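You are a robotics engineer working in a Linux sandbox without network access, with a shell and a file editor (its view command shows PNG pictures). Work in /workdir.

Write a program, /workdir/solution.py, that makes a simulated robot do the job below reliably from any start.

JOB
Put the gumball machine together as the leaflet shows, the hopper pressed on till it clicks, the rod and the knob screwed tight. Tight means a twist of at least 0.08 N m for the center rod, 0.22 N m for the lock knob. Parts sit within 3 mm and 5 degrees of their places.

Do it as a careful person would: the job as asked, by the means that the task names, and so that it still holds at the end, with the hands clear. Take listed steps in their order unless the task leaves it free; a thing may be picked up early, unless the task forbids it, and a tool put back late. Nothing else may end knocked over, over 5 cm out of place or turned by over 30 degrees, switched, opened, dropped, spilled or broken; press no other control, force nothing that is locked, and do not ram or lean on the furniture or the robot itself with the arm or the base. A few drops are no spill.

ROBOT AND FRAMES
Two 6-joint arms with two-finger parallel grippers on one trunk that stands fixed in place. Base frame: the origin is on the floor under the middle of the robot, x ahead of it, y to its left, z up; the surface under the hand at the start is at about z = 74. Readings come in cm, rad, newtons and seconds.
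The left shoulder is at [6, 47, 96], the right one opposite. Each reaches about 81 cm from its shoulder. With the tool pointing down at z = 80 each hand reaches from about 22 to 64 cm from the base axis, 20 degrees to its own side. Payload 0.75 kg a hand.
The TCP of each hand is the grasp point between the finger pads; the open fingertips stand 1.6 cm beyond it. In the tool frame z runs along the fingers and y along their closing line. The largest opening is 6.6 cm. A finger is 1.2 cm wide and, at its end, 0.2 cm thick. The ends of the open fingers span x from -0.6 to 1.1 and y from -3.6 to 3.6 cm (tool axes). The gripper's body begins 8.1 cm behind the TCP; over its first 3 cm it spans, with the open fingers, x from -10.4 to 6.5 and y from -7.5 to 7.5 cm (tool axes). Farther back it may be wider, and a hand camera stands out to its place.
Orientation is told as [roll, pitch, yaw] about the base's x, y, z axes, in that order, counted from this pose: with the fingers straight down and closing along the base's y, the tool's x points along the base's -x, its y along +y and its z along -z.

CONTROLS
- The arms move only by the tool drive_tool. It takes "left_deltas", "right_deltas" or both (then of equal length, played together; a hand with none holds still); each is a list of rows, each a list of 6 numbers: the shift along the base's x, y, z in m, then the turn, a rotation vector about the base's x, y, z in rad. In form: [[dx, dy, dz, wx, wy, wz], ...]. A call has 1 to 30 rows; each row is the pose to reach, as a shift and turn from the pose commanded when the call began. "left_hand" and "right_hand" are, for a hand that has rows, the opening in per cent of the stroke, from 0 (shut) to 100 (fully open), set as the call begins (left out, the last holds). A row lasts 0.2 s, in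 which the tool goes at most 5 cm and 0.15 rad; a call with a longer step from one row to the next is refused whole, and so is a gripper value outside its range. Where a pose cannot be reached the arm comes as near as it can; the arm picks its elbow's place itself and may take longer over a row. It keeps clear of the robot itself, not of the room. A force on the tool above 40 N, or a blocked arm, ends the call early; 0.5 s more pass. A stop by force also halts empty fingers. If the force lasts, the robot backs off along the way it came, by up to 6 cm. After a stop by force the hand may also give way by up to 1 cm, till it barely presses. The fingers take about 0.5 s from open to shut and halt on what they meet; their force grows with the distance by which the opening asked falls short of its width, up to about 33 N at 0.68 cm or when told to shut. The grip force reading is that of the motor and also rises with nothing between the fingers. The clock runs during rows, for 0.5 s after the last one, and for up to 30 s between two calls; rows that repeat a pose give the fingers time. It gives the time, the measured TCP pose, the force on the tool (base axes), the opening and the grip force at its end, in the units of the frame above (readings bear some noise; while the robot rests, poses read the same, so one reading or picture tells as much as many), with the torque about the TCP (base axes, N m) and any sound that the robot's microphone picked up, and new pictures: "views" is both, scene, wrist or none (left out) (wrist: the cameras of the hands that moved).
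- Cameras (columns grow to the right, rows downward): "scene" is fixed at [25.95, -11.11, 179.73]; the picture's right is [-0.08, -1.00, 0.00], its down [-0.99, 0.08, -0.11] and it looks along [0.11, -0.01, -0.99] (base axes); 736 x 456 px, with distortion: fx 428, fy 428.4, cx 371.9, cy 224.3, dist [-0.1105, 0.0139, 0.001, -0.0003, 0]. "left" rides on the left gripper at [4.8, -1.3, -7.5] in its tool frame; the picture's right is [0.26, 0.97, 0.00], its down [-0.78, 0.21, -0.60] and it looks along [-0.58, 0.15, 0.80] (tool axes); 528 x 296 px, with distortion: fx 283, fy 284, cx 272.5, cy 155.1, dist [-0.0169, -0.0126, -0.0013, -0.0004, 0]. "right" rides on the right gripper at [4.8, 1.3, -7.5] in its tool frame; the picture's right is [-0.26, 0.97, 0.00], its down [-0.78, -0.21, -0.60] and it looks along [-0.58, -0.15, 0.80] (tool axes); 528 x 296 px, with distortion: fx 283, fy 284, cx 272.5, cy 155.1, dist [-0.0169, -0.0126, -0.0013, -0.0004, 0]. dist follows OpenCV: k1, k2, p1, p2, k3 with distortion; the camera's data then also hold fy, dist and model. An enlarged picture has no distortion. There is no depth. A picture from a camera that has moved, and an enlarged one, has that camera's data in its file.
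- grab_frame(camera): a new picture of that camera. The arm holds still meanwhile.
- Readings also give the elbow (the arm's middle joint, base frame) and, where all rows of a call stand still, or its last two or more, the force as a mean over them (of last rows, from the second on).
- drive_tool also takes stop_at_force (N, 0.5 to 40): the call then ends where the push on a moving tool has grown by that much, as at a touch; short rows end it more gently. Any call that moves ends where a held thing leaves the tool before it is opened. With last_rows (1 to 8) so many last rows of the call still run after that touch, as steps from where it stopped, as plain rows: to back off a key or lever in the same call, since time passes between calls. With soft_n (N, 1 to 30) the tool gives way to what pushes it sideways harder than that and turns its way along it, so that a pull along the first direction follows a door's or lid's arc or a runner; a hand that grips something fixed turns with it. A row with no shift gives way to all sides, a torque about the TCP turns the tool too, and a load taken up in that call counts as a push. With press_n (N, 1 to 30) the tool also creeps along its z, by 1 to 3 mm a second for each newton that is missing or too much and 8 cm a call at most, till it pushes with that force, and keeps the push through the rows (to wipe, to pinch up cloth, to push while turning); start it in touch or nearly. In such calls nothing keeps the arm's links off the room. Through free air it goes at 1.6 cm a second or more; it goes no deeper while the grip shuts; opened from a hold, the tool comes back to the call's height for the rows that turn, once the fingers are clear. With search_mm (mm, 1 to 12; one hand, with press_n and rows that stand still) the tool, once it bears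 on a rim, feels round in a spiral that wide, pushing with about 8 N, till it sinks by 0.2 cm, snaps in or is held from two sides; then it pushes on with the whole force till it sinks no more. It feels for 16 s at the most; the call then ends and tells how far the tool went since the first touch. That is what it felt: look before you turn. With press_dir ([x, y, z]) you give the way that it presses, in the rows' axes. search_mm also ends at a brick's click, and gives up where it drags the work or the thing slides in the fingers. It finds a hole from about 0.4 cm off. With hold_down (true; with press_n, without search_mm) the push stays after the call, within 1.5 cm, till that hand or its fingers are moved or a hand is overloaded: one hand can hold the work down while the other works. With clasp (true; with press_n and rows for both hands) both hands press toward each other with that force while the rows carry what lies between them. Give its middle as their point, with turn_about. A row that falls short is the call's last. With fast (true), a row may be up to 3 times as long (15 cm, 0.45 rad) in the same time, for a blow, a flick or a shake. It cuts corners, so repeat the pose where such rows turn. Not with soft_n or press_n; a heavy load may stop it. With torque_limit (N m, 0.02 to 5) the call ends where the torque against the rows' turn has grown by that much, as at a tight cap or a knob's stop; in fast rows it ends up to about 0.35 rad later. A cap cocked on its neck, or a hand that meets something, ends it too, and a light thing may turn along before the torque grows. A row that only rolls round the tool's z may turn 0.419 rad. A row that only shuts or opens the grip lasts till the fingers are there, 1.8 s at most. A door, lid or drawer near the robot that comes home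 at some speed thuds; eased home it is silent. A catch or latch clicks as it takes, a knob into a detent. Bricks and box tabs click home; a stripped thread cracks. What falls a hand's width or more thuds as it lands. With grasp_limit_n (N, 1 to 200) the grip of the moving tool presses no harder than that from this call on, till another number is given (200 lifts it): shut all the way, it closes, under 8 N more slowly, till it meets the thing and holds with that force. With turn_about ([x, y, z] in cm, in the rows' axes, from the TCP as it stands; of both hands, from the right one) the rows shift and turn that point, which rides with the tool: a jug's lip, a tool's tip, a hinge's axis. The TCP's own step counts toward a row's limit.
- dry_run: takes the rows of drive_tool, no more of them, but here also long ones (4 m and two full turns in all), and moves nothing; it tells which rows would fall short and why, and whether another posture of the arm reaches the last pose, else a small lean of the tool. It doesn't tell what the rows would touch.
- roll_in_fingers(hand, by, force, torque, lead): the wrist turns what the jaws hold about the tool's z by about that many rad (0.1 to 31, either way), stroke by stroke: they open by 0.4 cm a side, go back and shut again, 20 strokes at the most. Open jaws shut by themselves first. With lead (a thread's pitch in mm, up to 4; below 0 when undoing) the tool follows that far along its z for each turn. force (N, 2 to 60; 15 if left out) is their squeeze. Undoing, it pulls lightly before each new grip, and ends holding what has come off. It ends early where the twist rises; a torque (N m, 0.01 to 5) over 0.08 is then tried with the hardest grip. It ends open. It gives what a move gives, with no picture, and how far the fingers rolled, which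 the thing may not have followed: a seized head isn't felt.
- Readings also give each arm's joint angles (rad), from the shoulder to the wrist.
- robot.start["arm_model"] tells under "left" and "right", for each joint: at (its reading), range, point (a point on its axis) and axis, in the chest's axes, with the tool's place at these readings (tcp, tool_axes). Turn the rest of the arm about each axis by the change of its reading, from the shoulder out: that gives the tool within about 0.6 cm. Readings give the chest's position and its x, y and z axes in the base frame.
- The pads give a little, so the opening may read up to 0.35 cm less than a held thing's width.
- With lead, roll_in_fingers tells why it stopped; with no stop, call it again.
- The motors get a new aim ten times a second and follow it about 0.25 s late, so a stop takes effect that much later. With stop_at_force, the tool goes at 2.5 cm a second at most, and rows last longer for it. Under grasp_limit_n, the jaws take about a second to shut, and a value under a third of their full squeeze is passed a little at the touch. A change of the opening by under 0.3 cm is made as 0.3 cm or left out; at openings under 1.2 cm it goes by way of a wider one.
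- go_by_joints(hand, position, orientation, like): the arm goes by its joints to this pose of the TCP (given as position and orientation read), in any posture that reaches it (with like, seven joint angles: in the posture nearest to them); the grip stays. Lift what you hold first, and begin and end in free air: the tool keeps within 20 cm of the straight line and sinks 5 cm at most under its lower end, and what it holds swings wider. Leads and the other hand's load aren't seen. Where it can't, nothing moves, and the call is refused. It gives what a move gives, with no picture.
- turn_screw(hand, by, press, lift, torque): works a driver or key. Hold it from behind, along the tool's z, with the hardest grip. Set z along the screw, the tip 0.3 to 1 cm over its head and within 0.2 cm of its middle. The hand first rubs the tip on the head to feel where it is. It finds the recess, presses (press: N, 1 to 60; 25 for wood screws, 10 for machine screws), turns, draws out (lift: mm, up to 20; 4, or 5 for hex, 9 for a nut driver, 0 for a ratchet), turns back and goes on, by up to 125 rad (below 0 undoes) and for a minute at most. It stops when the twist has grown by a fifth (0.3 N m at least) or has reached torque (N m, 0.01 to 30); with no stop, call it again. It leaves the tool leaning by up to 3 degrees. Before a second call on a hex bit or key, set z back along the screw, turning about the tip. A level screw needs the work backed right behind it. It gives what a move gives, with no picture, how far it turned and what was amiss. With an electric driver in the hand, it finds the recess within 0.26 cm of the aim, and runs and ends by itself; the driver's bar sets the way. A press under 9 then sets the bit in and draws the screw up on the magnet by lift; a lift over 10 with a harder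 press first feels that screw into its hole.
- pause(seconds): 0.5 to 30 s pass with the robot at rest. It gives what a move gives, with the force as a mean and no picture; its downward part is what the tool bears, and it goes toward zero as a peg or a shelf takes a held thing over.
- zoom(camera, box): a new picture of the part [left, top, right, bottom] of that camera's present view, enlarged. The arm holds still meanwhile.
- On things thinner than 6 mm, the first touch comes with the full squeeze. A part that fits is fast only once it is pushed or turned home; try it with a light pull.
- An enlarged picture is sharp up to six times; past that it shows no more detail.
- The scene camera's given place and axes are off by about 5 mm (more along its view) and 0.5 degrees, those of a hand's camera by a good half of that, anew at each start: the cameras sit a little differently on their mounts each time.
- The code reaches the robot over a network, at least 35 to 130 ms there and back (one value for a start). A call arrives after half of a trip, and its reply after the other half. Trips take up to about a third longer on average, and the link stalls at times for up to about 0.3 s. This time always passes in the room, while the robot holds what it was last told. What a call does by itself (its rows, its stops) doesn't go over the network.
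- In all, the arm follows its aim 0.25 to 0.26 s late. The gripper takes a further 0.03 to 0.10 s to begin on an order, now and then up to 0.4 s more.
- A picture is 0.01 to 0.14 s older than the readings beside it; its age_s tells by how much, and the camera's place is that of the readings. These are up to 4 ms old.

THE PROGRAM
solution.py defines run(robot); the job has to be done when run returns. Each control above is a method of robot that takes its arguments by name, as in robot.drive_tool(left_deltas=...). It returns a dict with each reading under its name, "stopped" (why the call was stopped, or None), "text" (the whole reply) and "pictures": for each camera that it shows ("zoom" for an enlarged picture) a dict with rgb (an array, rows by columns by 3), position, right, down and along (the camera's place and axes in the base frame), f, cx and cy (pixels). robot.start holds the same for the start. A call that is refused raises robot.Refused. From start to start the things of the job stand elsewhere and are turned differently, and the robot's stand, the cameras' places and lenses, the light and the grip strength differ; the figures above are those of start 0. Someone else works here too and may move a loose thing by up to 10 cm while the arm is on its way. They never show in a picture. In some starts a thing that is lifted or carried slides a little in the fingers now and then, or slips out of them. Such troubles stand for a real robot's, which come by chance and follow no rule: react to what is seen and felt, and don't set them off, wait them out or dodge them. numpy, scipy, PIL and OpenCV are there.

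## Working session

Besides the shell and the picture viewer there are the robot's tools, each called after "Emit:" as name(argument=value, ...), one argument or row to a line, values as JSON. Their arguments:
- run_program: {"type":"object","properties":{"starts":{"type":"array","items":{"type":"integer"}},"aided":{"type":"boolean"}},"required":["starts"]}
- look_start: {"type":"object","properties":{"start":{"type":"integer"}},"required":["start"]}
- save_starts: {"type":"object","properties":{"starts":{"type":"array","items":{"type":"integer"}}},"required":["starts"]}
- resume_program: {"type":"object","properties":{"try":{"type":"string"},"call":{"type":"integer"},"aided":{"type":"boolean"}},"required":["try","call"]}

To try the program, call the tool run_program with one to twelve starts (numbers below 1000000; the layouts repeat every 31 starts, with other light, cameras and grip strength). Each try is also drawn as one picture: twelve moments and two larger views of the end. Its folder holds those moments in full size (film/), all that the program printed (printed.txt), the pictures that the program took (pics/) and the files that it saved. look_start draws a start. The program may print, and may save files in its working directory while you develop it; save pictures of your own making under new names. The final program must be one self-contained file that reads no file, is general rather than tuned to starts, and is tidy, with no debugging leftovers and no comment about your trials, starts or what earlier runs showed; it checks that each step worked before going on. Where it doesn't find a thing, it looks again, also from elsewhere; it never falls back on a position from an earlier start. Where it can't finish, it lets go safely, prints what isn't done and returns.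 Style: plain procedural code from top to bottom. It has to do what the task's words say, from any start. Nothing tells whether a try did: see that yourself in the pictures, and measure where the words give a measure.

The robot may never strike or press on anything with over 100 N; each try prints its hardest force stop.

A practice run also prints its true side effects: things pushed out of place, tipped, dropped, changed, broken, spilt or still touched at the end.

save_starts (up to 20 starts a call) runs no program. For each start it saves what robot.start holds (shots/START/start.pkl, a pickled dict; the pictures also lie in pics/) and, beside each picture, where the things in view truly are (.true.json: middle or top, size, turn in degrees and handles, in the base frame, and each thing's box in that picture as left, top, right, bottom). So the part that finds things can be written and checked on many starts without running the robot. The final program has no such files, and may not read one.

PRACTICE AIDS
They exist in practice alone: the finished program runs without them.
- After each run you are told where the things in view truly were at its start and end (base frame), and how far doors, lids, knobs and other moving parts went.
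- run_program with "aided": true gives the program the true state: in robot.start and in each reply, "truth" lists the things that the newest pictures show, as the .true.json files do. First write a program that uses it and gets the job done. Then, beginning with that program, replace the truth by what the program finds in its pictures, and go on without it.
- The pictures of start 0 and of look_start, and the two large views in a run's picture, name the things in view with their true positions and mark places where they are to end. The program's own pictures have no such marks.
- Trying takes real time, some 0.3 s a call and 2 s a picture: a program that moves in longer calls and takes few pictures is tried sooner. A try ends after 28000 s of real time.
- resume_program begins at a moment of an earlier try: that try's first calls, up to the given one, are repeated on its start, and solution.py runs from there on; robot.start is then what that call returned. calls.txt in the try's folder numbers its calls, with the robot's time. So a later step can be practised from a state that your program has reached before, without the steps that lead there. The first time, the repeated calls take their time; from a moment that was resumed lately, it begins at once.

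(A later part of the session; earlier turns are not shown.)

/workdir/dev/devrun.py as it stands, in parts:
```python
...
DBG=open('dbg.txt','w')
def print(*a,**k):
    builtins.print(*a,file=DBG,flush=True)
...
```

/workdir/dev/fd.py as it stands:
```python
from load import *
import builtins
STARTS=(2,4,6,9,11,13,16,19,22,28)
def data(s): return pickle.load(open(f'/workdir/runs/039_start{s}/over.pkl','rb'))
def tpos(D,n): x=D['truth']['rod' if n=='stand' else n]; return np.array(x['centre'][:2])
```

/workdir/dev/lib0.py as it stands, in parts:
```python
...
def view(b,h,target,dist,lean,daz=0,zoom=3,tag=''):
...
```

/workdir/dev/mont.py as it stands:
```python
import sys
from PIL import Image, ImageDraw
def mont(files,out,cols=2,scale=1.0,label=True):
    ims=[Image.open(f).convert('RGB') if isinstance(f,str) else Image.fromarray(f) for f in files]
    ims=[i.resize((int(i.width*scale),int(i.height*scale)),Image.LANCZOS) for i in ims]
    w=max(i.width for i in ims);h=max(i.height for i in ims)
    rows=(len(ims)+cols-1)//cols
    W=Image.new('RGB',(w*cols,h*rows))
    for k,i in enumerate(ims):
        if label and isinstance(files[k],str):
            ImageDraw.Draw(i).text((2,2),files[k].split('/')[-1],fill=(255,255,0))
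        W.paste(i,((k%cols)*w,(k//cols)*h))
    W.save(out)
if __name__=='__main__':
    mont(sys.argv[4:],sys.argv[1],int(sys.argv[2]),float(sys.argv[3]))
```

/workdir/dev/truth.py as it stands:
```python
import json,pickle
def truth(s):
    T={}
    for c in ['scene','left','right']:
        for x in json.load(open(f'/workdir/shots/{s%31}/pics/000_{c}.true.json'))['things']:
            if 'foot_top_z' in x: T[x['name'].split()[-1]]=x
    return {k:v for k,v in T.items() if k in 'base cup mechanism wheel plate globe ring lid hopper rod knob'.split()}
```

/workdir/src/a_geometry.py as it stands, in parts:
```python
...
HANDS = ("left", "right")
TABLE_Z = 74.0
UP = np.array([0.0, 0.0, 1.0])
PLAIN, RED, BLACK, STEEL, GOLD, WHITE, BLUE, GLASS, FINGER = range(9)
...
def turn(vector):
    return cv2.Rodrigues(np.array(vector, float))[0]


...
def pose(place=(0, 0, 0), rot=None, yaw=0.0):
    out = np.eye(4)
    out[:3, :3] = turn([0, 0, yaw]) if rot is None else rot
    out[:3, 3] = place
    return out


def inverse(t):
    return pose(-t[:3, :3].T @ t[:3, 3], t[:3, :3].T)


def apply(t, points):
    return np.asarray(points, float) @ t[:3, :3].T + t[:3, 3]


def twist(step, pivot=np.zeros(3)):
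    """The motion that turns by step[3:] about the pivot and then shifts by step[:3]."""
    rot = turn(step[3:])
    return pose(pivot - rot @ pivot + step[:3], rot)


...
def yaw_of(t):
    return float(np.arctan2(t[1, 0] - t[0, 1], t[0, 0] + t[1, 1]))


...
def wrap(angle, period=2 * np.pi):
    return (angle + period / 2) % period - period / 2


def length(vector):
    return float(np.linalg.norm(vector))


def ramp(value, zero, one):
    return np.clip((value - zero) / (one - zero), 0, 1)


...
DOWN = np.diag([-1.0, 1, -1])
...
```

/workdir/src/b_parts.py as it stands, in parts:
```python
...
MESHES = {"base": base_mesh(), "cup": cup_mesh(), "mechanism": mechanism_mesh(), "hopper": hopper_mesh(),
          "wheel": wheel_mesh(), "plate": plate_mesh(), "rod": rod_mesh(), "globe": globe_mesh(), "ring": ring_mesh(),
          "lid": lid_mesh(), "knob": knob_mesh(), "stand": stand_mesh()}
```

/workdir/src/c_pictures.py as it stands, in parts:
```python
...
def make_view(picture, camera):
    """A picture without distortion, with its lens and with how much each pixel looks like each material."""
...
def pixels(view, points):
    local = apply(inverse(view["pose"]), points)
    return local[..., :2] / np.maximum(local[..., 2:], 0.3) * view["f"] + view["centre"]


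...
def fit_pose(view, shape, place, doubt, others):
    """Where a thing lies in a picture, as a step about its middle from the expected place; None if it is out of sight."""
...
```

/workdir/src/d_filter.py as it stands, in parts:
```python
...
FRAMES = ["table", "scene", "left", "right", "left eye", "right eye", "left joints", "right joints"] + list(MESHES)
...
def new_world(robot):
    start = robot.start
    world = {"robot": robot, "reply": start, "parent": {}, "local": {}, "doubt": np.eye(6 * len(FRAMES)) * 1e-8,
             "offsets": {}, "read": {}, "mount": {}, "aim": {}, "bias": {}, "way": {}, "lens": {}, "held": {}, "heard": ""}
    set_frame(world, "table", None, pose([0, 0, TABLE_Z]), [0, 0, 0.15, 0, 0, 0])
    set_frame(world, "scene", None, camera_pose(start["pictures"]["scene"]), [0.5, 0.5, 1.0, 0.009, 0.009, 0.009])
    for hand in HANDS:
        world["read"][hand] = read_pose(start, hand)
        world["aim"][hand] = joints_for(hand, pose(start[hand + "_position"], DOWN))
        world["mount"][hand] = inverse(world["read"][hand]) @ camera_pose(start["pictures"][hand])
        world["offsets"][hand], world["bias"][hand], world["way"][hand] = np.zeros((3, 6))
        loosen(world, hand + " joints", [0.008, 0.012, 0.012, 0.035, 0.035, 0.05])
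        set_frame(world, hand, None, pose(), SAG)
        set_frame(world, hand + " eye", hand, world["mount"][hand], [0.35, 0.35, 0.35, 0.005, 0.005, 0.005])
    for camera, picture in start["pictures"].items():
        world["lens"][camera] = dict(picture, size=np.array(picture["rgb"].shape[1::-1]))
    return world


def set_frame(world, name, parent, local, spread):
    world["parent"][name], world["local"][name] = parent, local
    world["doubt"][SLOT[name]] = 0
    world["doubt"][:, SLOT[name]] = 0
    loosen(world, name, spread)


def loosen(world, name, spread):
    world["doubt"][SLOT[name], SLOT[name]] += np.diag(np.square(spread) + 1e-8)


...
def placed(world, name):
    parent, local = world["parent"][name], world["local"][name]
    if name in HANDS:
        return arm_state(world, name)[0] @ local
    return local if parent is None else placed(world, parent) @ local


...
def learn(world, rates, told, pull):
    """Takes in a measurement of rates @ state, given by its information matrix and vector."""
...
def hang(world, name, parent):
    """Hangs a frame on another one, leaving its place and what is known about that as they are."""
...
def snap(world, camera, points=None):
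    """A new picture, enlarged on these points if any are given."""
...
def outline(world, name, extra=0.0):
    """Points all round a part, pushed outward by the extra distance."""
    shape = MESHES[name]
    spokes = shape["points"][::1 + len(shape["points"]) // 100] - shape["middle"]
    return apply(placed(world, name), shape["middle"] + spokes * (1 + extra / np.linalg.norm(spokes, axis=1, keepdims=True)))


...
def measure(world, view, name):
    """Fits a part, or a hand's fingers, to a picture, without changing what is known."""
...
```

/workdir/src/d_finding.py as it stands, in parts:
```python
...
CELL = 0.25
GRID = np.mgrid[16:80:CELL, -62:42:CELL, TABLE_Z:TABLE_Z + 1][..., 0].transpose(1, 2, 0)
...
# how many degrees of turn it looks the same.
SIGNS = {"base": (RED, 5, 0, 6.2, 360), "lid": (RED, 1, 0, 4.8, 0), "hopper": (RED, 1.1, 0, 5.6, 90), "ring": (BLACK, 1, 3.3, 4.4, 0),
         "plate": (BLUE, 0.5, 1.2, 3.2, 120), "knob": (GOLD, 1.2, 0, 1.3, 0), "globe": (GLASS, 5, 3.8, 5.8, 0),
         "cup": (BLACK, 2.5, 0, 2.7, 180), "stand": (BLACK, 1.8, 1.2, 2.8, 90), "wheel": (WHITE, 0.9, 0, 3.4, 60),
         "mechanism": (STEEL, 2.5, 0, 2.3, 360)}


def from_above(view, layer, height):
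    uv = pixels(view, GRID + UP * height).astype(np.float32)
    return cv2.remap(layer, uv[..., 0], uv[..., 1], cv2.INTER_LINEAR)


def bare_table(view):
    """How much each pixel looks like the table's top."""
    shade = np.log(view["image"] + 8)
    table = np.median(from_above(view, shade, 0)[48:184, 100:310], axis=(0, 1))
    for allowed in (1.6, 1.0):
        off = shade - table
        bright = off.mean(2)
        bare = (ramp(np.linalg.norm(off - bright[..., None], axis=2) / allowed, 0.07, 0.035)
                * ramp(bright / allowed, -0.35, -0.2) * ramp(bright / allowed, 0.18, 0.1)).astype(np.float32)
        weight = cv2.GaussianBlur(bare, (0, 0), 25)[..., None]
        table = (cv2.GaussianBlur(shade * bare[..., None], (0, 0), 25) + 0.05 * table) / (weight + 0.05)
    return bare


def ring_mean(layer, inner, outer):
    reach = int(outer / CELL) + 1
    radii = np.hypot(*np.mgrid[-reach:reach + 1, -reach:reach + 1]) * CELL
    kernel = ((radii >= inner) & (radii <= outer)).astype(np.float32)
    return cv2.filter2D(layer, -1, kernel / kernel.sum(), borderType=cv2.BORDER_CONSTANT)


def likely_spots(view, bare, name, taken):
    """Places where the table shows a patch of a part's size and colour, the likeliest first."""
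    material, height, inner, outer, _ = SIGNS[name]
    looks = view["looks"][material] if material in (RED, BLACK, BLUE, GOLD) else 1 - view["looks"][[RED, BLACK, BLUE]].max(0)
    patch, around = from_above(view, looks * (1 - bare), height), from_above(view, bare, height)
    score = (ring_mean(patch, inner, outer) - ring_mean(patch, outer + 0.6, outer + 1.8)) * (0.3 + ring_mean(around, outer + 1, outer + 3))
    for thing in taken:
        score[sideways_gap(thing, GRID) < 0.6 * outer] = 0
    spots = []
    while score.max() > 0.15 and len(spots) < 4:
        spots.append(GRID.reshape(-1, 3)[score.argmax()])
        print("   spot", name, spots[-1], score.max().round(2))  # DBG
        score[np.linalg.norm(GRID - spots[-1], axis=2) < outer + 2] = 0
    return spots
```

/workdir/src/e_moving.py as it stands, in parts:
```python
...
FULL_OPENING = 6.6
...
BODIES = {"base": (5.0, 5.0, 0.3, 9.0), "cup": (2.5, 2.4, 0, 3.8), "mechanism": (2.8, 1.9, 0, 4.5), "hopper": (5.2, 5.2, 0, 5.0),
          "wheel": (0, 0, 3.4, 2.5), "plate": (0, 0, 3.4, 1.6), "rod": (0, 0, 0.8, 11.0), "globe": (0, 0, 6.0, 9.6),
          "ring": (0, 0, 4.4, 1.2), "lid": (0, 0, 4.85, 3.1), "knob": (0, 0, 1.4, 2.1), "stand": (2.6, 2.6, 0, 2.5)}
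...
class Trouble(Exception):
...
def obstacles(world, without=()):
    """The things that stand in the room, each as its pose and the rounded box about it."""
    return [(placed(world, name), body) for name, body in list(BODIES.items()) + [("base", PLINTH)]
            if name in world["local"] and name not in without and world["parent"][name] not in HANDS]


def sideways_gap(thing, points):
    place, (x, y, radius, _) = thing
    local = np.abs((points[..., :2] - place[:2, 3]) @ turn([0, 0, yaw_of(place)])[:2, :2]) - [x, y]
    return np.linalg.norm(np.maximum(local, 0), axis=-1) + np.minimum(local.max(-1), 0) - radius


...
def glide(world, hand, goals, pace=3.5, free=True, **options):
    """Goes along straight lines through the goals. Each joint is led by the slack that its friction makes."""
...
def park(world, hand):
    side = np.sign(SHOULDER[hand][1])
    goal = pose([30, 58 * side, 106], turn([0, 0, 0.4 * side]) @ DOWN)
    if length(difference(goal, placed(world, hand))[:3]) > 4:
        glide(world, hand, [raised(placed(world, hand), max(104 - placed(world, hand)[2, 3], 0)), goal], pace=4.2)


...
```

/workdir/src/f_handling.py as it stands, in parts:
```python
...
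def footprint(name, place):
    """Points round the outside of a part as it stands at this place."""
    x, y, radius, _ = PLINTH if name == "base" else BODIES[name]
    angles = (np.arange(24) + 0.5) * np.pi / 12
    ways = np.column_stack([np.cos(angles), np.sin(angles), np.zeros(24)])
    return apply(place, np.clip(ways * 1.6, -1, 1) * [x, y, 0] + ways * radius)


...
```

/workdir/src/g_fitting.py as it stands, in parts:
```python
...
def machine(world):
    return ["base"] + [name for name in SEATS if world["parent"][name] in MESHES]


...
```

View /tmp/a.png

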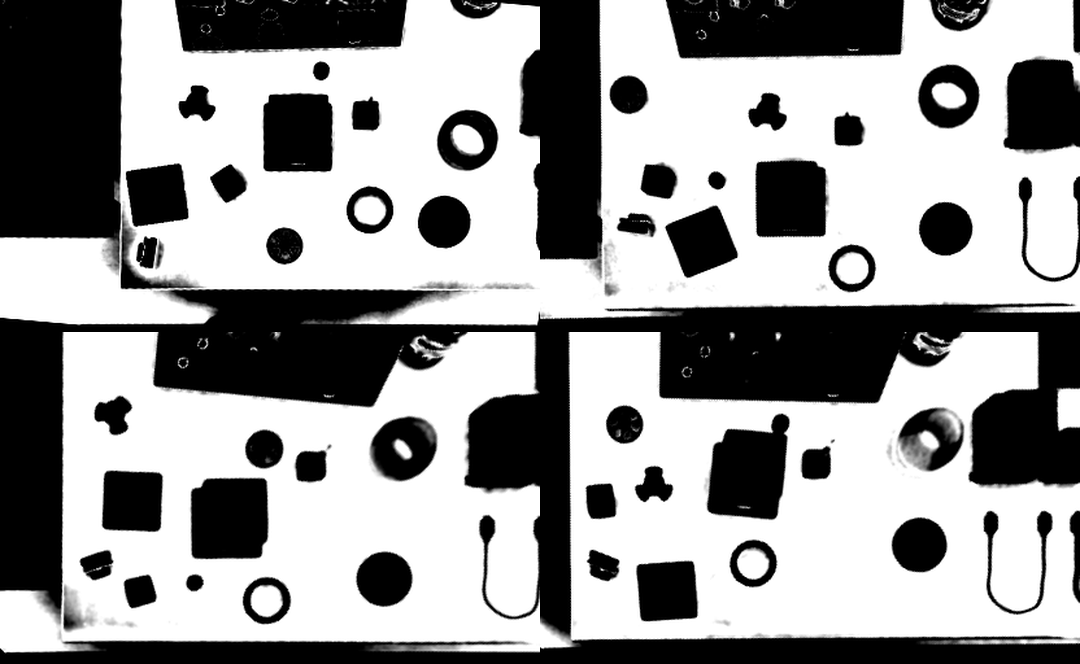

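```bash
cd /workdir; python3 - <<'EOF'
p='src/d_finding.py'; s=open(p).read()
s=s.replace('"base": (RED, 5, 0, 6.2, 360)','"base": (RED, 4, 0, 7.2, 360)').replace('"hopper": (RED, 1.1, 0, 5.6, 90)','"hopper": (RED, 1.1, 0, 6.0, 90)')
s=s.replace('''    looks = view["looks"][material] if material in (RED, BLACK, BLUE, GOLD) else 1 - view["looks"][[RED, BLACK, BLUE]].max(0)
''','''    looks = view["looks"][material] if material in (RED, BLUE, GOLD) else 1 - view["looks"][[RED, BLUE]].max(0)
    if material in (BLACK, WHITE, GLASS):
        dark = ramp(view["image"].mean(2) / np.median(view["image"][bare > 0.5]), 0.75, 0.55)
        looks = looks * (dark if material == BLACK else 1 - 0.7 * dark)
''')
s+='''

def try_spot(view, name, spot, spread):
    """The merit and the pose of the best fit of a part near a spot, in whatever turn."""
    period, fits = SIGNS[name][4], [(0.0, pose(spot))]
    doubt = np.diag(np.square([spread, spread, 0.2, 0.005, 0.005, 0.15 if period else 0.001]))
    for yaw in np.radians(np.arange(0, period + 1e-9 - (period > 0), 30)):
        place = pose(spot, yaw=yaw)
        fit = fit_pose(view, MESHES[name], place, doubt, [])
        if fit:
            fits.append((fit["merit"], twist(fit["step"], apply(place, MESHES[name]["middle"])) @ place))
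    print("   tried", name, spot, np.round([fit[0] for fit in fits[1:]], 2))  # DBG
    return max(fits, key=lambda fit: fit[0])
'''
open(p,'w').write(s)
EOF
cat > /tmp/m.py <<'EOF'
from fd import *
import load
t0=time.time()
for s in STARTS[int(sys.argv[1])::2]:
    D=data(s); v=make_view(D['over'],'scene'); bare=bare_table(v); line=''
    for n in SIGNS:
        sc=[]; load.print=lambda *a:sc.append(a[-1])
        sp=likely_spots(v,bare,n,[])[:3]; d=[length(p[:2]-tpos(D,n)) for p in sp]
        line+=' | '+n[:4]
        for k,p in enumerate(sp):
            m,T=try_spot(v,n,p,.7); who=min(SIGNS,key=lambda o:length(p[:2]-tpos(D,o))); who=who[:2] if length(p[:2]-tpos(D,who))<3.5 else '?'
            line+=' %s%d/%d'%('*' if d[k]<3 else who,sc[k]*100,m*100)
            if d[k]<3 and SIGNS[n][4]: line+='(%d)'%wrap(np.degrees(yaw_of(T))-D['truth']['rod' if n=='stand' else n]['yaw'],SIGNS[n][4])
    builtins.print(s,line,round(time.time()-t0))
EOF
(dev/py /tmp/m.py 0 > /tmp/o0 & dev/py /tmp/m.py 1 > /tmp/o1; wait; cat /tmp/o0 /tmp/o1)
```

```text
2  | base *97/65(0) ho67/20 li57/10 | lid *129/66 ho69/37 ?37/35 | hopp *96/77(0) li86/28 ba57/40 | ring *126/74 cu38/11 st34/10 | plat *74/60(1) | knob *125/0 ?46/0 me31/0 | glob *114/42 ?37/44 ?32/37 | cup *125/65(0) st112/33 ?58/30 | stan cu123/53 *103/44(-2) ?51/31 | whee *117/91(0) ?52/29 me51/40 | mech st114/39 cu100/45 *91/56(0) 6
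6  | base *96/69(0) ho84/25 li58/14 | lid *129/66 ho63/52 ?39/29 | hopp *107/85(0) li87/24 ba42/53 | ring *70/86 cu40/18 ?36/29 | plat *75/60(2) | knob *90/0 me56/0 ?26/0 | glob *117/57 ?41/42 ?37/48 | cup *123/68(-89) st104/22 ?56/53 | stan cu121/56 *96/24(0) ?48/49 | whee *113/78(-7) me76/57 ?54/35 | mech *108/64(-1) st103/52 cu91/48 11
11  | base *92/62(0) ho81/18 li58/10 | lid *128/66 ho64/37 ?37/34 | hopp *107/77(0) li88/25 ?41/53 | ring *105/77 cu41/13 st33/10 | plat *73/60(0) ?25/14 | knob *121/0 ?104/0 ?102/0 | glob *116/49 ?35/39 ?31/40 | cup *120/67(1) st112/43 ?51/17 | stan cu122/52 *104/49(0) ?43/18 | whee me87/41 *75/91(0) ?55/33 | mech *108/56(0) st104/47 cu87/42 18
16  | base *95/70(0) ho85/22 li57/11 | lid *128/66 ho65/38 ?38/27 | hopp *108/76(0) li87/26 ?48/39 | ring *125/81 cu45/15 ?32/12 | plat *79/58(1) ?23/8 ?17/8 | knob *103/0 ?99/0 ?91/0 | glob *122/48 me37/37 ?33/45 | cup *119/67(2) st99/39 wh55/25 | stan cu120/58 *93/44(0) wh64/22 | whee *99/89(0) me73/44 ?64/35 | mech *99/62(0) st94/45 cu81/43 25
22  | base *94/62(0) ho86/25 li58/13 | lid *129/72 ho58/48 ?35/35 | hopp *108/82(0) li91/22 ba37/58 | ring *120/84 ?36/20 cu36/14 | plat *70/53(3) | knob ?77/0 *76/0 ?50/0 | glob *116/56 ?38/42 ?28/45 | cup *125/71(89) st117/35 ?41/35 | stan cu117/63 *111/37(-3) ?39/34 | whee *119/81(6) me86/55 ?50/42 | mech *116/58(-2) cu112/42 st105/58 30
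4  | base *99/71(0) ho83/22 li58/12 | lid *129/64 ho66/37 ?37/39 | hopp *108/79(0) li88/26 ba54/57 | ring *123/85 cu44/17 ?35/29 | plat *74/54(2) | knob *116/0 ?65/0 me40/0 | glob *122/49 ?31/47 ?28/42 | cup *123/70(1) st104/43 ?45/34 | stan cu124/55 *93/41(-3) ?44/36 | whee *108/81(0) me67/46 ?55/40 | mech st110/48 *94/64(0) cu78/45 5
9  | base *99/77(0) ho83/21 li56/13 | lid *127/69 ho67/42 ?37/41 | hopp *109/83(0) li86/25 ba52/53 | ring *122/84 cu38/16 ?33/10 | plat *58/51(1) | knob *94/0 ?88/0 ?45/0 | glob *109/54 ?36/44 ?35/36 | cup *112/71(2) st109/29 ?44/5 | stan cu112/58 *100/33(-3) ?39/4 | whee *109/89(0) me73/44 ?67/35 | mech st114/49 *104/71(0) cu85/48 11
13  | base *97/63(0) ho82/18 li57/12 | lid *128/70 ho68/36 ?37/31 | hopp *108/77(0) li87/25 ba54/45 | ring *116/79 ?43/26 cu40/11 | plat *71/60(0) | knob *124/0 me64/0 ?21/0 | glob *111/43 ?31/51 ?29/28 | cup *120/64(-89) st111/36 ?45/35 | stan cu119/54 *102/46(-1) ?39/41 | whee *104/92(0) me67/36 ?52/29 | mech st115/41 *104/51(0) cu83/44 17
19  | base *95/65(0) ho86/28 ?60/14 | lid *130/68 ho65/39 ?37/37 | hopp *108/82(-1) li91/25 ba43/57 | ring *116/79 ?45/22 ?41/20 | plat *76/56(1) | knob *123/0 ?95/0 me39/0 | glob *122/56 ?37/57 ?37/47 | cup *128/70(-2) st120/48 ?51/37 | stan cu122/66 *113/48(0) wh43/18 | whee *110/85(0) me73/53 ?54/40 | mech st104/53 *103/69(0) cu102/47 22
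28  | base *77/62(0) ho70/22 li57/11 | lid *128/74 ho63/38 ?34/33 | hopp *96/63(0) li88/22 ?43/50 | ring *122/83 cu40/15 ?39/6 | plat *66/54(1) ?17/16 | knob ?99/0 ?93/0 *92/0 | glob *75/56 ?39/40 ?36/42 | cup *119/77(-88) st119/27 ?46/5 | stan cu117/65 *111/32(-1) ?45/14 | whee *117/81(0) me82/47 ?50/35 | mech *115/61(0) st110/55 cu91/43 28
```

```bash
cd /workdir; cat > /tmp/m.py <<'EOF'
from fd import *
import load
t0=time.time()
CROSS={'cup':['stand'],'stand':['cup'],'mechanism':['stand','cup'],'knob':['mechanism'],'wheel':['mechanism'],'globe':['wheel']}
for s in STARTS[int(sys.argv[1])::2]:
    D=data(s); v=make_view(D['over'],'scene'); bare=bare_table(v); line=''
    sc=[]; load.print=lambda *a:sc.append(a[-1]); P={}
    for n in SIGNS: P[n]=min(likely_spots(v,bare,n,[]),key=lambda p:length(p[:2]-tpos(D,n)))
    for n in SIGNS:
        line+=' | '+n[:4]
        for o in [n]+CROSS.get(n,[]):
            z=make_view(D['rod' if o=='stand' else o],'scene'); m,T=try_spot(z,n,P[o],.6); line+=' %d'%(m*100)
            if o==n and SIGNS[n][4]: line+='(%d)'%wrap(np.degrees(yaw_of(T))-D['truth']['rod' if n=='stand' else n]['yaw'],SIGNS[n][4])
            if o==n and n in('cup','base','mechanism'): line+='[%s]'%' '.join('%d'%(x*100) for x in sorted(sc[-1])[::-1][:4])
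    builtins.print(s,line,round(time.time()-t0))
EOF
(dev/py /tmp/m.py 0 > /tmp/o0 & dev/py /tmp/m.py 1 > /tmp/o1; wait; cat /tmp/o0 /tmp/o1)
cat > /tmp/m2.py <<'EOF'
from fd import *
ims=[data(s)[n]['rgb'][60:400,200:540] for s in (2,22,28) for n in ('cup','rod','mechanism','knob')]
mont(ims,'/tmp/a.png',4,.9)
EOF
dev/py /tmp/m2.py
```

```text
2  | base 53(0)[53 46 44 43] | lid 76 | hopp 57(0) | ring 58 | plat 53(1) | knob 64 11 | glob 43 25 | cup 54(-89)[54 52 46 39] 28 | stan 37(0) 33 | whee 81(0) 25 | mech 73(0)[74 74 34 33] 27 32 8
6  | base 63(0)[63 51 50 48] | lid 79 | hopp 64(0) | ring 64 | plat 66(1) | knob 64 23 | glob 48 25 | cup 44(0)[44 36 36 35] 17 | stan 24(0) 32 | whee 77(0) 28 | mech 67(0)[68 66 39 31] 32 37 16
11  | base 56(0)[56 56 47 47] | lid 70 | hopp 69(0) | ring 68 | plat 53(1) | knob 58 16 | glob 42 24 | cup 59(0)[60 48 45 39] 26 | stan 34(0) 35 | whee 80(0) 27 | mech 71(0)[71 71 39 26] 27 32 25
16  | base 64(0)[64 54 52 51] | lid 71 | hopp 66(0) | ring 66 | plat 56(2) | knob 75 11 | glob 40 25 | cup 63(0)[64 64 51 47] 28 | stan 33(0) 35 | whee 76(0) 26 | mech 66(0)[66 65 38 28] 26 29 32
22  | base 63(0)[63 54 51 51] | lid 71 | hopp 74(0) | ring 71 | plat 58(1) | knob 42 16 | glob 44 23 | cup 58(0)[57 57 47 46] 18 | stan 31(0) 33 | whee 74(0) 27 | mech 67(0)[68 67 41 41] 25 35 40
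4  | base 66(0)[66 55 55 53] | lid 72 | hopp 70(0) | ring 64 | plat 55(2) | knob 62 9 | glob 42 30 | cup 59(0)[60 60 51 49] 24 | stan 33(0) 40 | whee 73(0) 27 | mech 65(0)[65 65 32 27] 30 34 8
9  | base 61(0)[61 47 42 41] | lid 77 | hopp 68(0) | ring 56 | plat 48(1) | knob 75 14 | glob 49 24 | cup 54(0)[55 50 41 34] 17 | stan 28(0) 36 | whee 79(0) 23 | mech 72(0)[73 72 72 42] 33 31 16
13  | base 55(0)[56 47 45 43] | lid 77 | hopp 68(0) | ring 71 | plat 50(1) | knob 51 17 | glob 42 23 | cup 56(-89)[56 54 51 49] 26 | stan 36(0) 34 | whee 80(0) 24 | mech 64(0)[65 64 36 35] 30 26 24
19  | base 57(0)[56 48 47 46] | lid 69 | hopp 70(0) | ring 69 | plat 59(0) | knob 68 12 | glob 43 25 | cup 57(0)[56 47 42 37] 26 | stan 34(0) 36 | whee 78(0) 24 | mech 70(-1)[70 69 38 25] 25 30 32
28  | base 59(0)[60 48 48 46] | lid 69 | hopp 71(0) | ring 67 | plat 53(1) | knob 71 16 | glob 47 23 | cup 52(0)[53 52 51 51] 16 | stan 27(0) 36 | whee 74(0) 26 | mech 68(0)[69 68 36 26] 28 31 40
```

View /tmp/a.png

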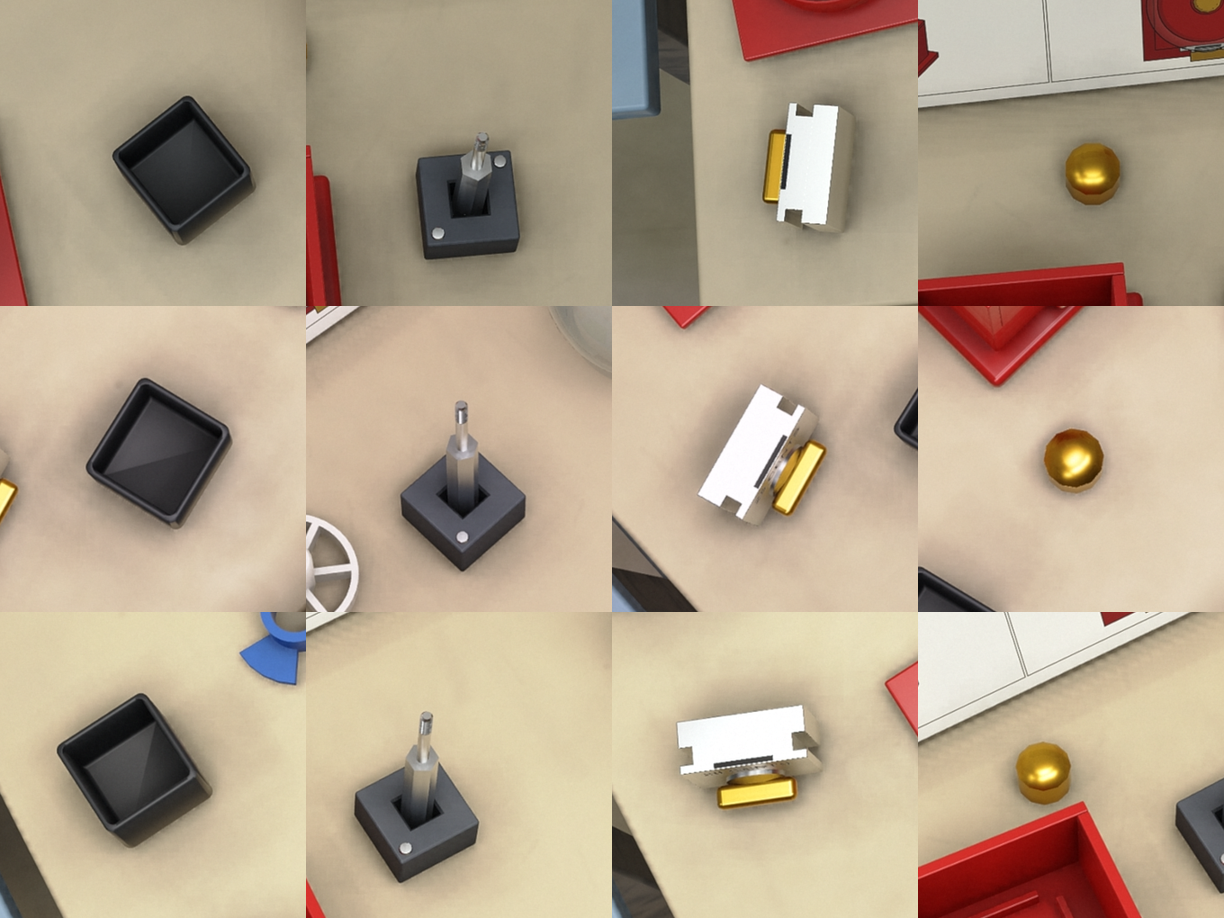

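```bash
cd /workdir; python3 - <<'EOF'
import re
p='src/d_finding.py'; s=open(p).read()
i=s.index('def from_above'); s=s[:i]+'''def from_above(view, layer, height):
    uv = pixels(view, GRID + UP * height).astype(np.float32)
    return cv2.remap(layer, uv[..., 0], uv[..., 1], cv2.INTER_LINEAR)


def bare_table(view):
    """How much each pixel looks like the table's top."""
    shade = np.log(view["image"] + 8)
    middle = from_above(view, shade, 0)[(np.abs(GRID[..., 0] - 45) < 17) & (np.abs(GRID[..., 1] + 10) < 27)]
    table = np.median(middle[middle[:, 0] > 0], axis=0)
    for allowed in (1.6, 1.0):
        off = shade - table
        bright = off.mean(2)
        bare = (ramp(np.linalg.norm(off - bright[..., None], axis=2) / allowed, 0.07, 0.035)
                * ramp(bright / allowed, -0.35, -0.2) * ramp(bright / allowed, 0.18, 0.1)).astype(np.float32)
        weight = cv2.GaussianBlur(bare, (0, 0), 25)[..., None]
        table = (cv2.GaussianBlur(shade * bare[..., None], (0, 0), 25) + 0.05 * table) / (weight + 0.05)
    return bare


def ring_mean(layer, inner, outer):
    reach = int(outer / CELL) + 1
    radii = np.hypot(*np.mgrid[-reach:reach + 1, -reach:reach + 1]) * CELL
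    kernel = ((radii >= inner) & (radii <= outer)).astype(np.float32)
    return cv2.filter2D(layer, -1, kernel / kernel.sum(), borderType=cv2.BORDER_CONSTANT)


def likely_spots(view, bare, name, taken):
    """Places where the table shows a patch of a part's size and colour, with their scores, the likeliest first."""
    material, height, inner, outer, _ = SIGNS[name]
    looks = view["looks"][material] if material in (RED, BLUE, GOLD) else 1 - view["looks"][[RED, BLUE]].max(0)
    if material in (BLACK, WHITE, GLASS):
        dark = ramp(view["image"].mean(2) / np.average(view["image"].mean(2), weights=bare + 1e-6), 0.75, 0.55)
        looks = looks * (dark if material == BLACK else 1 - 0.7 * dark)
    patch, around = from_above(view, (looks * (1 - bare)).astype(np.float32), height), from_above(view, bare, height)
    score = (ring_mean(patch, inner, outer) - ring_mean(patch, outer + 0.6, outer + 1.8)) * (0.3 + ring_mean(around, outer + 1, outer + 3))
    for thing in taken:
        score[sideways_gap(thing, GRID) < 0.4 * outer] = 0
    spots = []
    while score.max() > 0.15 and len(spots) < 5:
        spots.append((score.max(), GRID.reshape(-1, 3)[score.argmax()]))
        score[np.linalg.norm(GRID - spots[-1][1], axis=2) < outer + 2] = 0
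    return spots


def try_spot(view, name, spot, riders):
    """The merit and the pose of the best fit of a part near a spot, in whatever turn. The riders stand in or on it."""
    period, fits = SIGNS[name][4], [(0.0, pose(spot))]
    doubt = np.diag(np.square([0.7, 0.7, 0.2, 0.005, 0.005, 0.15 if period else 0.001]))
    for yaw in np.radians(range(0, max(period, 1), 30)):
        place = pose(spot, yaw=yaw)
        fit = fit_pose(view, MESHES[name], place, doubt, [(shape, place @ local) for shape, local in riders])
        if fit:
            fits.append((fit["merit"], twist(fit["step"], apply(place, MESHES[name]["middle"])) @ place))
    print("   tried", name, spot, np.round([fit[0] for fit in fits[1:]], 2))  # DBG
    return max(fits, key=lambda fit: fit[0])


def riders_of(world, name):
    if name == "stand":
        return [(MESHES["rod"], ROD_IN_STAND)]
    return [(MESHES[other], inverse(placed(world, name)) @ placed(world, other)) for other in machine(world)[1:] if name == "base"]


def search(world, camera, names):
    """Searches all that a camera sees for these parts. Gives the names of those that it didn't find."""
    view, missing = overview(world, camera), list(names)
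    bare = bare_table(view)
    for name in names:
        best, size = (0.0,), SIGNS[name][3] + 2
        for score, spot in likely_spots(view, bare, name, obstacles(world, missing + (machine(world) if name == "base" else []))):
            if 0.75 * score > best[0]:
                close = snap(world, camera, spot + np.mgrid[-size:size:2j, -size:size:2j, 0:BODIES[name][3]:2j].reshape(3, -1).T)
                merit, place = try_spot(close, name, spot, riders_of(world, name))
                if merit > SURE_MERIT.get(name, 0.36) and score * merit > best[0]:
                    best = (score * merit, place, close)
        if best[0]:
            set_frame(world, name, "table", pose(best[1][:3, 3] * [1, 1, 0], yaw=yaw_of(best[1])), [0.1, 0.1, 0, 0, 0, 0.03])
            fit = measure(world, best[2], name)
            if fit:
                loosen(world, name, [10, 10, 0, 0, 0, 0.1])
                learn(world, fit["rates"], fit["told"], fit["pull"])
                missing.remove(name)
    return missing


def overview(world, camera):
    return snap(world, camera, None if camera in HANDS else np.mgrid[21:75:2j, -56:36:2j, TABLE_Z:TABLE_Z + 1].reshape(3, -1).T)


def find(world, names):
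    """Looks for parts from above and then, as long as any is missing, with the hands' cameras from several sides."""
    for hand in HANDS:
        park(world, hand)
    missing = search(world, "scene", names)
    for hand, x, y, yaw in LOOKOUTS:
        if missing:
            glide(world, hand, [pose([x, y, 108], turn([0, 0, yaw]) @ DOWN)], width=FULL_OPENING)
            missing = search(world, hand, missing)
            park(world, hand)
    if missing and search(world, "scene", missing):
        raise Trouble("not found: " + ", ".join(missing))


def survey(world):
    """Finds all the parts and takes the area that they span as the place to work in."""
    find(world, list(SIGNS))
    stand = world["local"]["stand"]
    set_frame(world, "rod", "stand", ROD_IN_STAND @ pose(yaw=wrap(yaw_of(stand), np.pi / 2) - yaw_of(stand)), [0.1, 0.1, 0, 0.01, 0.01, 0.05])
    hang(world, "rod", "table")
    points = np.vstack([footprint(name, placed(world, name)) for name in BODIES])
    world["area"] = ConvexHull(points[:, :2]).equations
    world["back"] = max(points[:, 0].max() + 1.5, placed(world, "stand")[0, 3] + 10)


def review(world):
    """Checks from above that the loose parts still are where they were, and finds those that aren't."""
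    for hand in HANDS:
        park(world, hand)
    view, lost = overview(world, "scene"), []
    there = lambda fit, name: fit is not None and fit["merit"] > SURE_MERIT.get(name, 0.36) and fit["surprise"] < 40
    for name in SIGNS:
        if name != "stand" and world["parent"][name] == "table":
            loosen(world, name, [0.05, 0.05, 0, 0, 0, 0.005])
            if not (there(measure(world, view, name), name)
                    or there(measure(world, snap(world, "scene", outline(world, name, 2)), name), name)):
                lost.append(name)
    if lost:
        print("   lost", lost)  # DBG
        find(world, lost)


'''
s=s.replace('''"mechanism": (STEEL, 2.5, 0, 2.3, 360)}
''','''"mechanism": (STEEL, 2.5, 0, 2.3, 360)}
SURE_MERIT = {"globe": 0.32, "knob": 0.32, "stand": 0.2}
ROD_IN_STAND = pose([0, 0, 0.4])
LOOKOUTS = [("right", 28, -25, 0.2), ("left", 28, 15, -0.2), ("right", 45, -42, 1.2), ("left", 45, 30, -1.2)]
''')
open(p,'w').write(s)

p='src/d_filter.py'; s=open(p).read()
s=s.replace('"parent": {}, "local"','"parent": dict.fromkeys(MESHES, "table"), "local"')
s=s.replace('''    world = {"robot": robot, "reply": start, "parent": dict.fromkeys(MESHES, "table"), "local": {}, "doubt": np.eye(6 * len(FRAMES)) * 1e-8,
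             "offsets"''','''    world = {"robot": robot, "reply": start, "parent": dict.fromkeys(MESHES, "table"), "local": {},
             "doubt": np.eye(6 * len(FRAMES)) * 1e-8, "offsets"''')
open(p,'w').write(s)
EOF
grep -h -o '#[0-9]* drive_tool:.*' runs/0[123]*/dbg.txt | sed 's/^#[0-9]* //; s/[0-9.-]\+/N/g' | cut -c1-260 | sort | uniq -c | sort -rn | head -14; grep -h "snap" -B6 runs/*/dbg.txt | grep -v obs | cut -c1-200 | tail -8; cat runs/012*/printed.txt | tail -3
```

```text
      7 drive_tool: heard: pop
      5 drive_tool: stopped in row N (right hand): the held thing left the tool; the commanded pose is now the measured one
      2 drive_tool: stopped in row N (right hand): the torque grew by the amount asked; the commanded pose is now the measured one
      2 drive_tool: stopped in row N (right hand): the force on the tool changed by as much as was asked; the commanded pose now lies on the row's line, as far along as the tool got
      1 drive_tool: heard: thud | stopped in row N (right hand): the held thing left the tool; the commanded pose is now the measured one
      1 drive_tool: heard: snap
 lowered to -2 [-2.9  3.3 -2.3  1.   0.8  0.3] [-3.6  2.1 -1.1  0.5  1.4  0.2] true rel [-0.1  0.1] foot 8.6 yaw -180 tilt 0 base [46.8, -16.3] -91.0 [-4.6, -2.9, 21.8]
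   #182 drive_tool: heard: snap
--
resnap 8 [-3.55, -1.46, 22.36] False
[-3.1, -5.3, 0.5] [0.08, -0.07, 0.0] [ 3.   3.9 -0.1  0.2  0.3 -0. ]
[-4.7, -5.7, 1.2] [0.07, -0.02, -0.01] [ 4.6  5.8 -0.1  0.1  0.2  0.3]
[2.0, 2.0, 1.2] [-0.04, 0.04, 0.04] [ 4.9  6.6 -0.3 -0.1  0.2  0.2]
```

```bash
cd /workdir; grep -h "lowered to\|snap\|hopper released" runs/01[3-7]*/dbg.txt | cut -c1-190 | grep -B4 -A3 "snap" | tail -12; python3 - <<'EOF'
import pickle,glob
L=pickle.load(open(glob.glob('/workdir/runs/037*')[0]+'/log.pkl','rb'))['log']
r=[x for x in L if x[0]=='drive_tool'][-1][2]; print({k:v for k,v in r.items() if k not in('text','truth') and 'left' not in k})
EOF
grep "low \|lined\|lowered\|released\|over " runs/037*/dbg.txt | cut -c1-130 | head -30
```

```text
 lowered to -0.3 [0.6 0.4 0.5 0.3 0.3 0.5] [ 0.6 -0.2  0.3  0.  -1.   0.2] true rel [-0.01 -5.2 ] foot 4.4 yaw 1 tilt 1 base [46.8, -16.3] -91.0 [1.0, 2.4, 4.0]
 lowered to 0.15000000000000002 [-0.8  0.2  3.1  0.2  0.  -0. ] [-1.3 -0.   2.9 -0.4 -0.3 -0.4] true rel [0. 0.] foot 8.6 yaw -180 tilt 0 base [46.8, -16.3] -91.0 [0.5, 1.7, 8.4]
 lowered to -1 [-1.8  1.3  1.6  0.8  0.6  0.3] [-1.6  0.1  2.8 -0.5 -0.2 -0.3] true rel [-0.1  0.1] foot 8.6 yaw -180 tilt 0 base [46.8, -16.3] -91.0 [-2.7, -1.2, 18.8]
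 lowered to -2 [-2.9  3.3 -2.3  1.   0.8  0.3] [-3.6  2.1 -1.1  0.5  1.4  0.2] true rel [-0.1  0.1] foot 8.6 yaw -180 tilt 0 base [46.8, -16.3] -91.0 [-4.6, -2.9, 21.8]
   #182 drive_tool: heard: snap
 lowered to -3 [-3.2  2.2 -2.3  1.3  1.2 -0.1] [-3.   1.8 -1.6  1.2  2.5 -0. ] true rel [0. 0.] foot 8.5 yaw -180 tilt 0 base [46.8, -16.3] -91.0 [-13.4, -7.2, 35.1]
 lowered to 0 [-1.9  0.6 -1.4 -0.   0.2 -0.5] [-1.3 -0.5  1.3 -0.9 -2.4 -1.3] true rel [0. 0.] foot 8.5 yaw -180 tilt 0 base [46.8, -16.3] -91.0 [0.9, -1.8, -7.5]
hopper released [-1.2 -0.7  2.2 -0.5 -0.2 -0.4] true rel [0. 0.] foot 8.5 yaw -180 tilt 0 base [46.8, -16.3] -91.0
{'stopped': None, 'clock': 1384.3, 'right_position': [46.67, -17.19, 106.79], 'right_orientation': [0.044, 0.007, 0.253], 'right_ft_force': [-4.9, -3.6, -2.7], 'right_moment': [0.1, -0.07, -0.01], 'right_gripper_width': 4.18, 'right_gripper_force': 0.0, 'right_joint angles': [0.616, 0.593, 0.0, 0.667, 0.045, 1.873, 0.375], 'right_elbow': [23.7, -34.49, 117.61], "right joints allow a turn about the tool's z of": [2.618, -3.316], 'chest position': [-0.0, -0.01, 96.01], 'chest axes': [[1.0, 0.0, 0.0], [0.0, 1.0, 0.0], [0.0, 0.0, 1.0]]}
   over lid [-2.3  3.3 68.  -0.1 -0.4 -1.2] TRUE [-0.2  0.2] foot 25.8 yaw 151 tilt 0 w 3.11
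   lined lid [ 0.4 -0.5 44.4 -0.2 -0.2  0.1] TRUE [ 0.1 -0.2] foot 23.4 yaw 152 tilt 0 w 3.11
   lined lid [-0.1 -0.2 44.6  0.3 -0.5 -0.1] TRUE [ 0.  -0.2] foot 23.5 yaw 152 tilt 1 w 3.11
    low 0.35 0.07 [ 0.4  0.  41.9] [5.12, 3.45, 0.87]
    low 0.7 0.1 [ 0.2 -0.6 38.7] [5.38, 3.85, 0.75]
    low 1.05 0.24 [ 0.4 -0.1 36.6] [4.53, 3.58, 0.44]
    low 1.4 0.1 [ 0.3 -0.2 31.8] [4.45, 3.78, 1.04]
    low 1.75 0.35 [ 0.3  0.  30.8] [3.87, 4.06, 2.97]
    low 2.1 0.43 [ 0.1  0.3 28.1] [3.6, 4.14, 1.33]
    low 2.45 0.25 [-0.2  0.2 22.8] [4.4, 4.45, 0.83]
    low 2.8 0.18 [-0.9 -0.1 18.7] [5.12, 5.07, 1.72]
    low 3.15 0.51 [-0.8 -0.  18.5] [4.92, 5.4, 3.17]
    low 3.5 0.77 [-1.3  0.2 17.6] [5.02, 5.67, 2.39]
   lowered lid [-0.5 -0.3 20.4  0.4 -1.   0.5] TRUE [ 0.  -0.2] foot 20.9 yaw 158 tilt 2 w 3.17
   released lid [-0.5 -0.4 20.5  0.4 -1.   0.5] TRUE [ 0.  -0.1] foot 19.1 yaw 158 tilt 0 w 4.18
```

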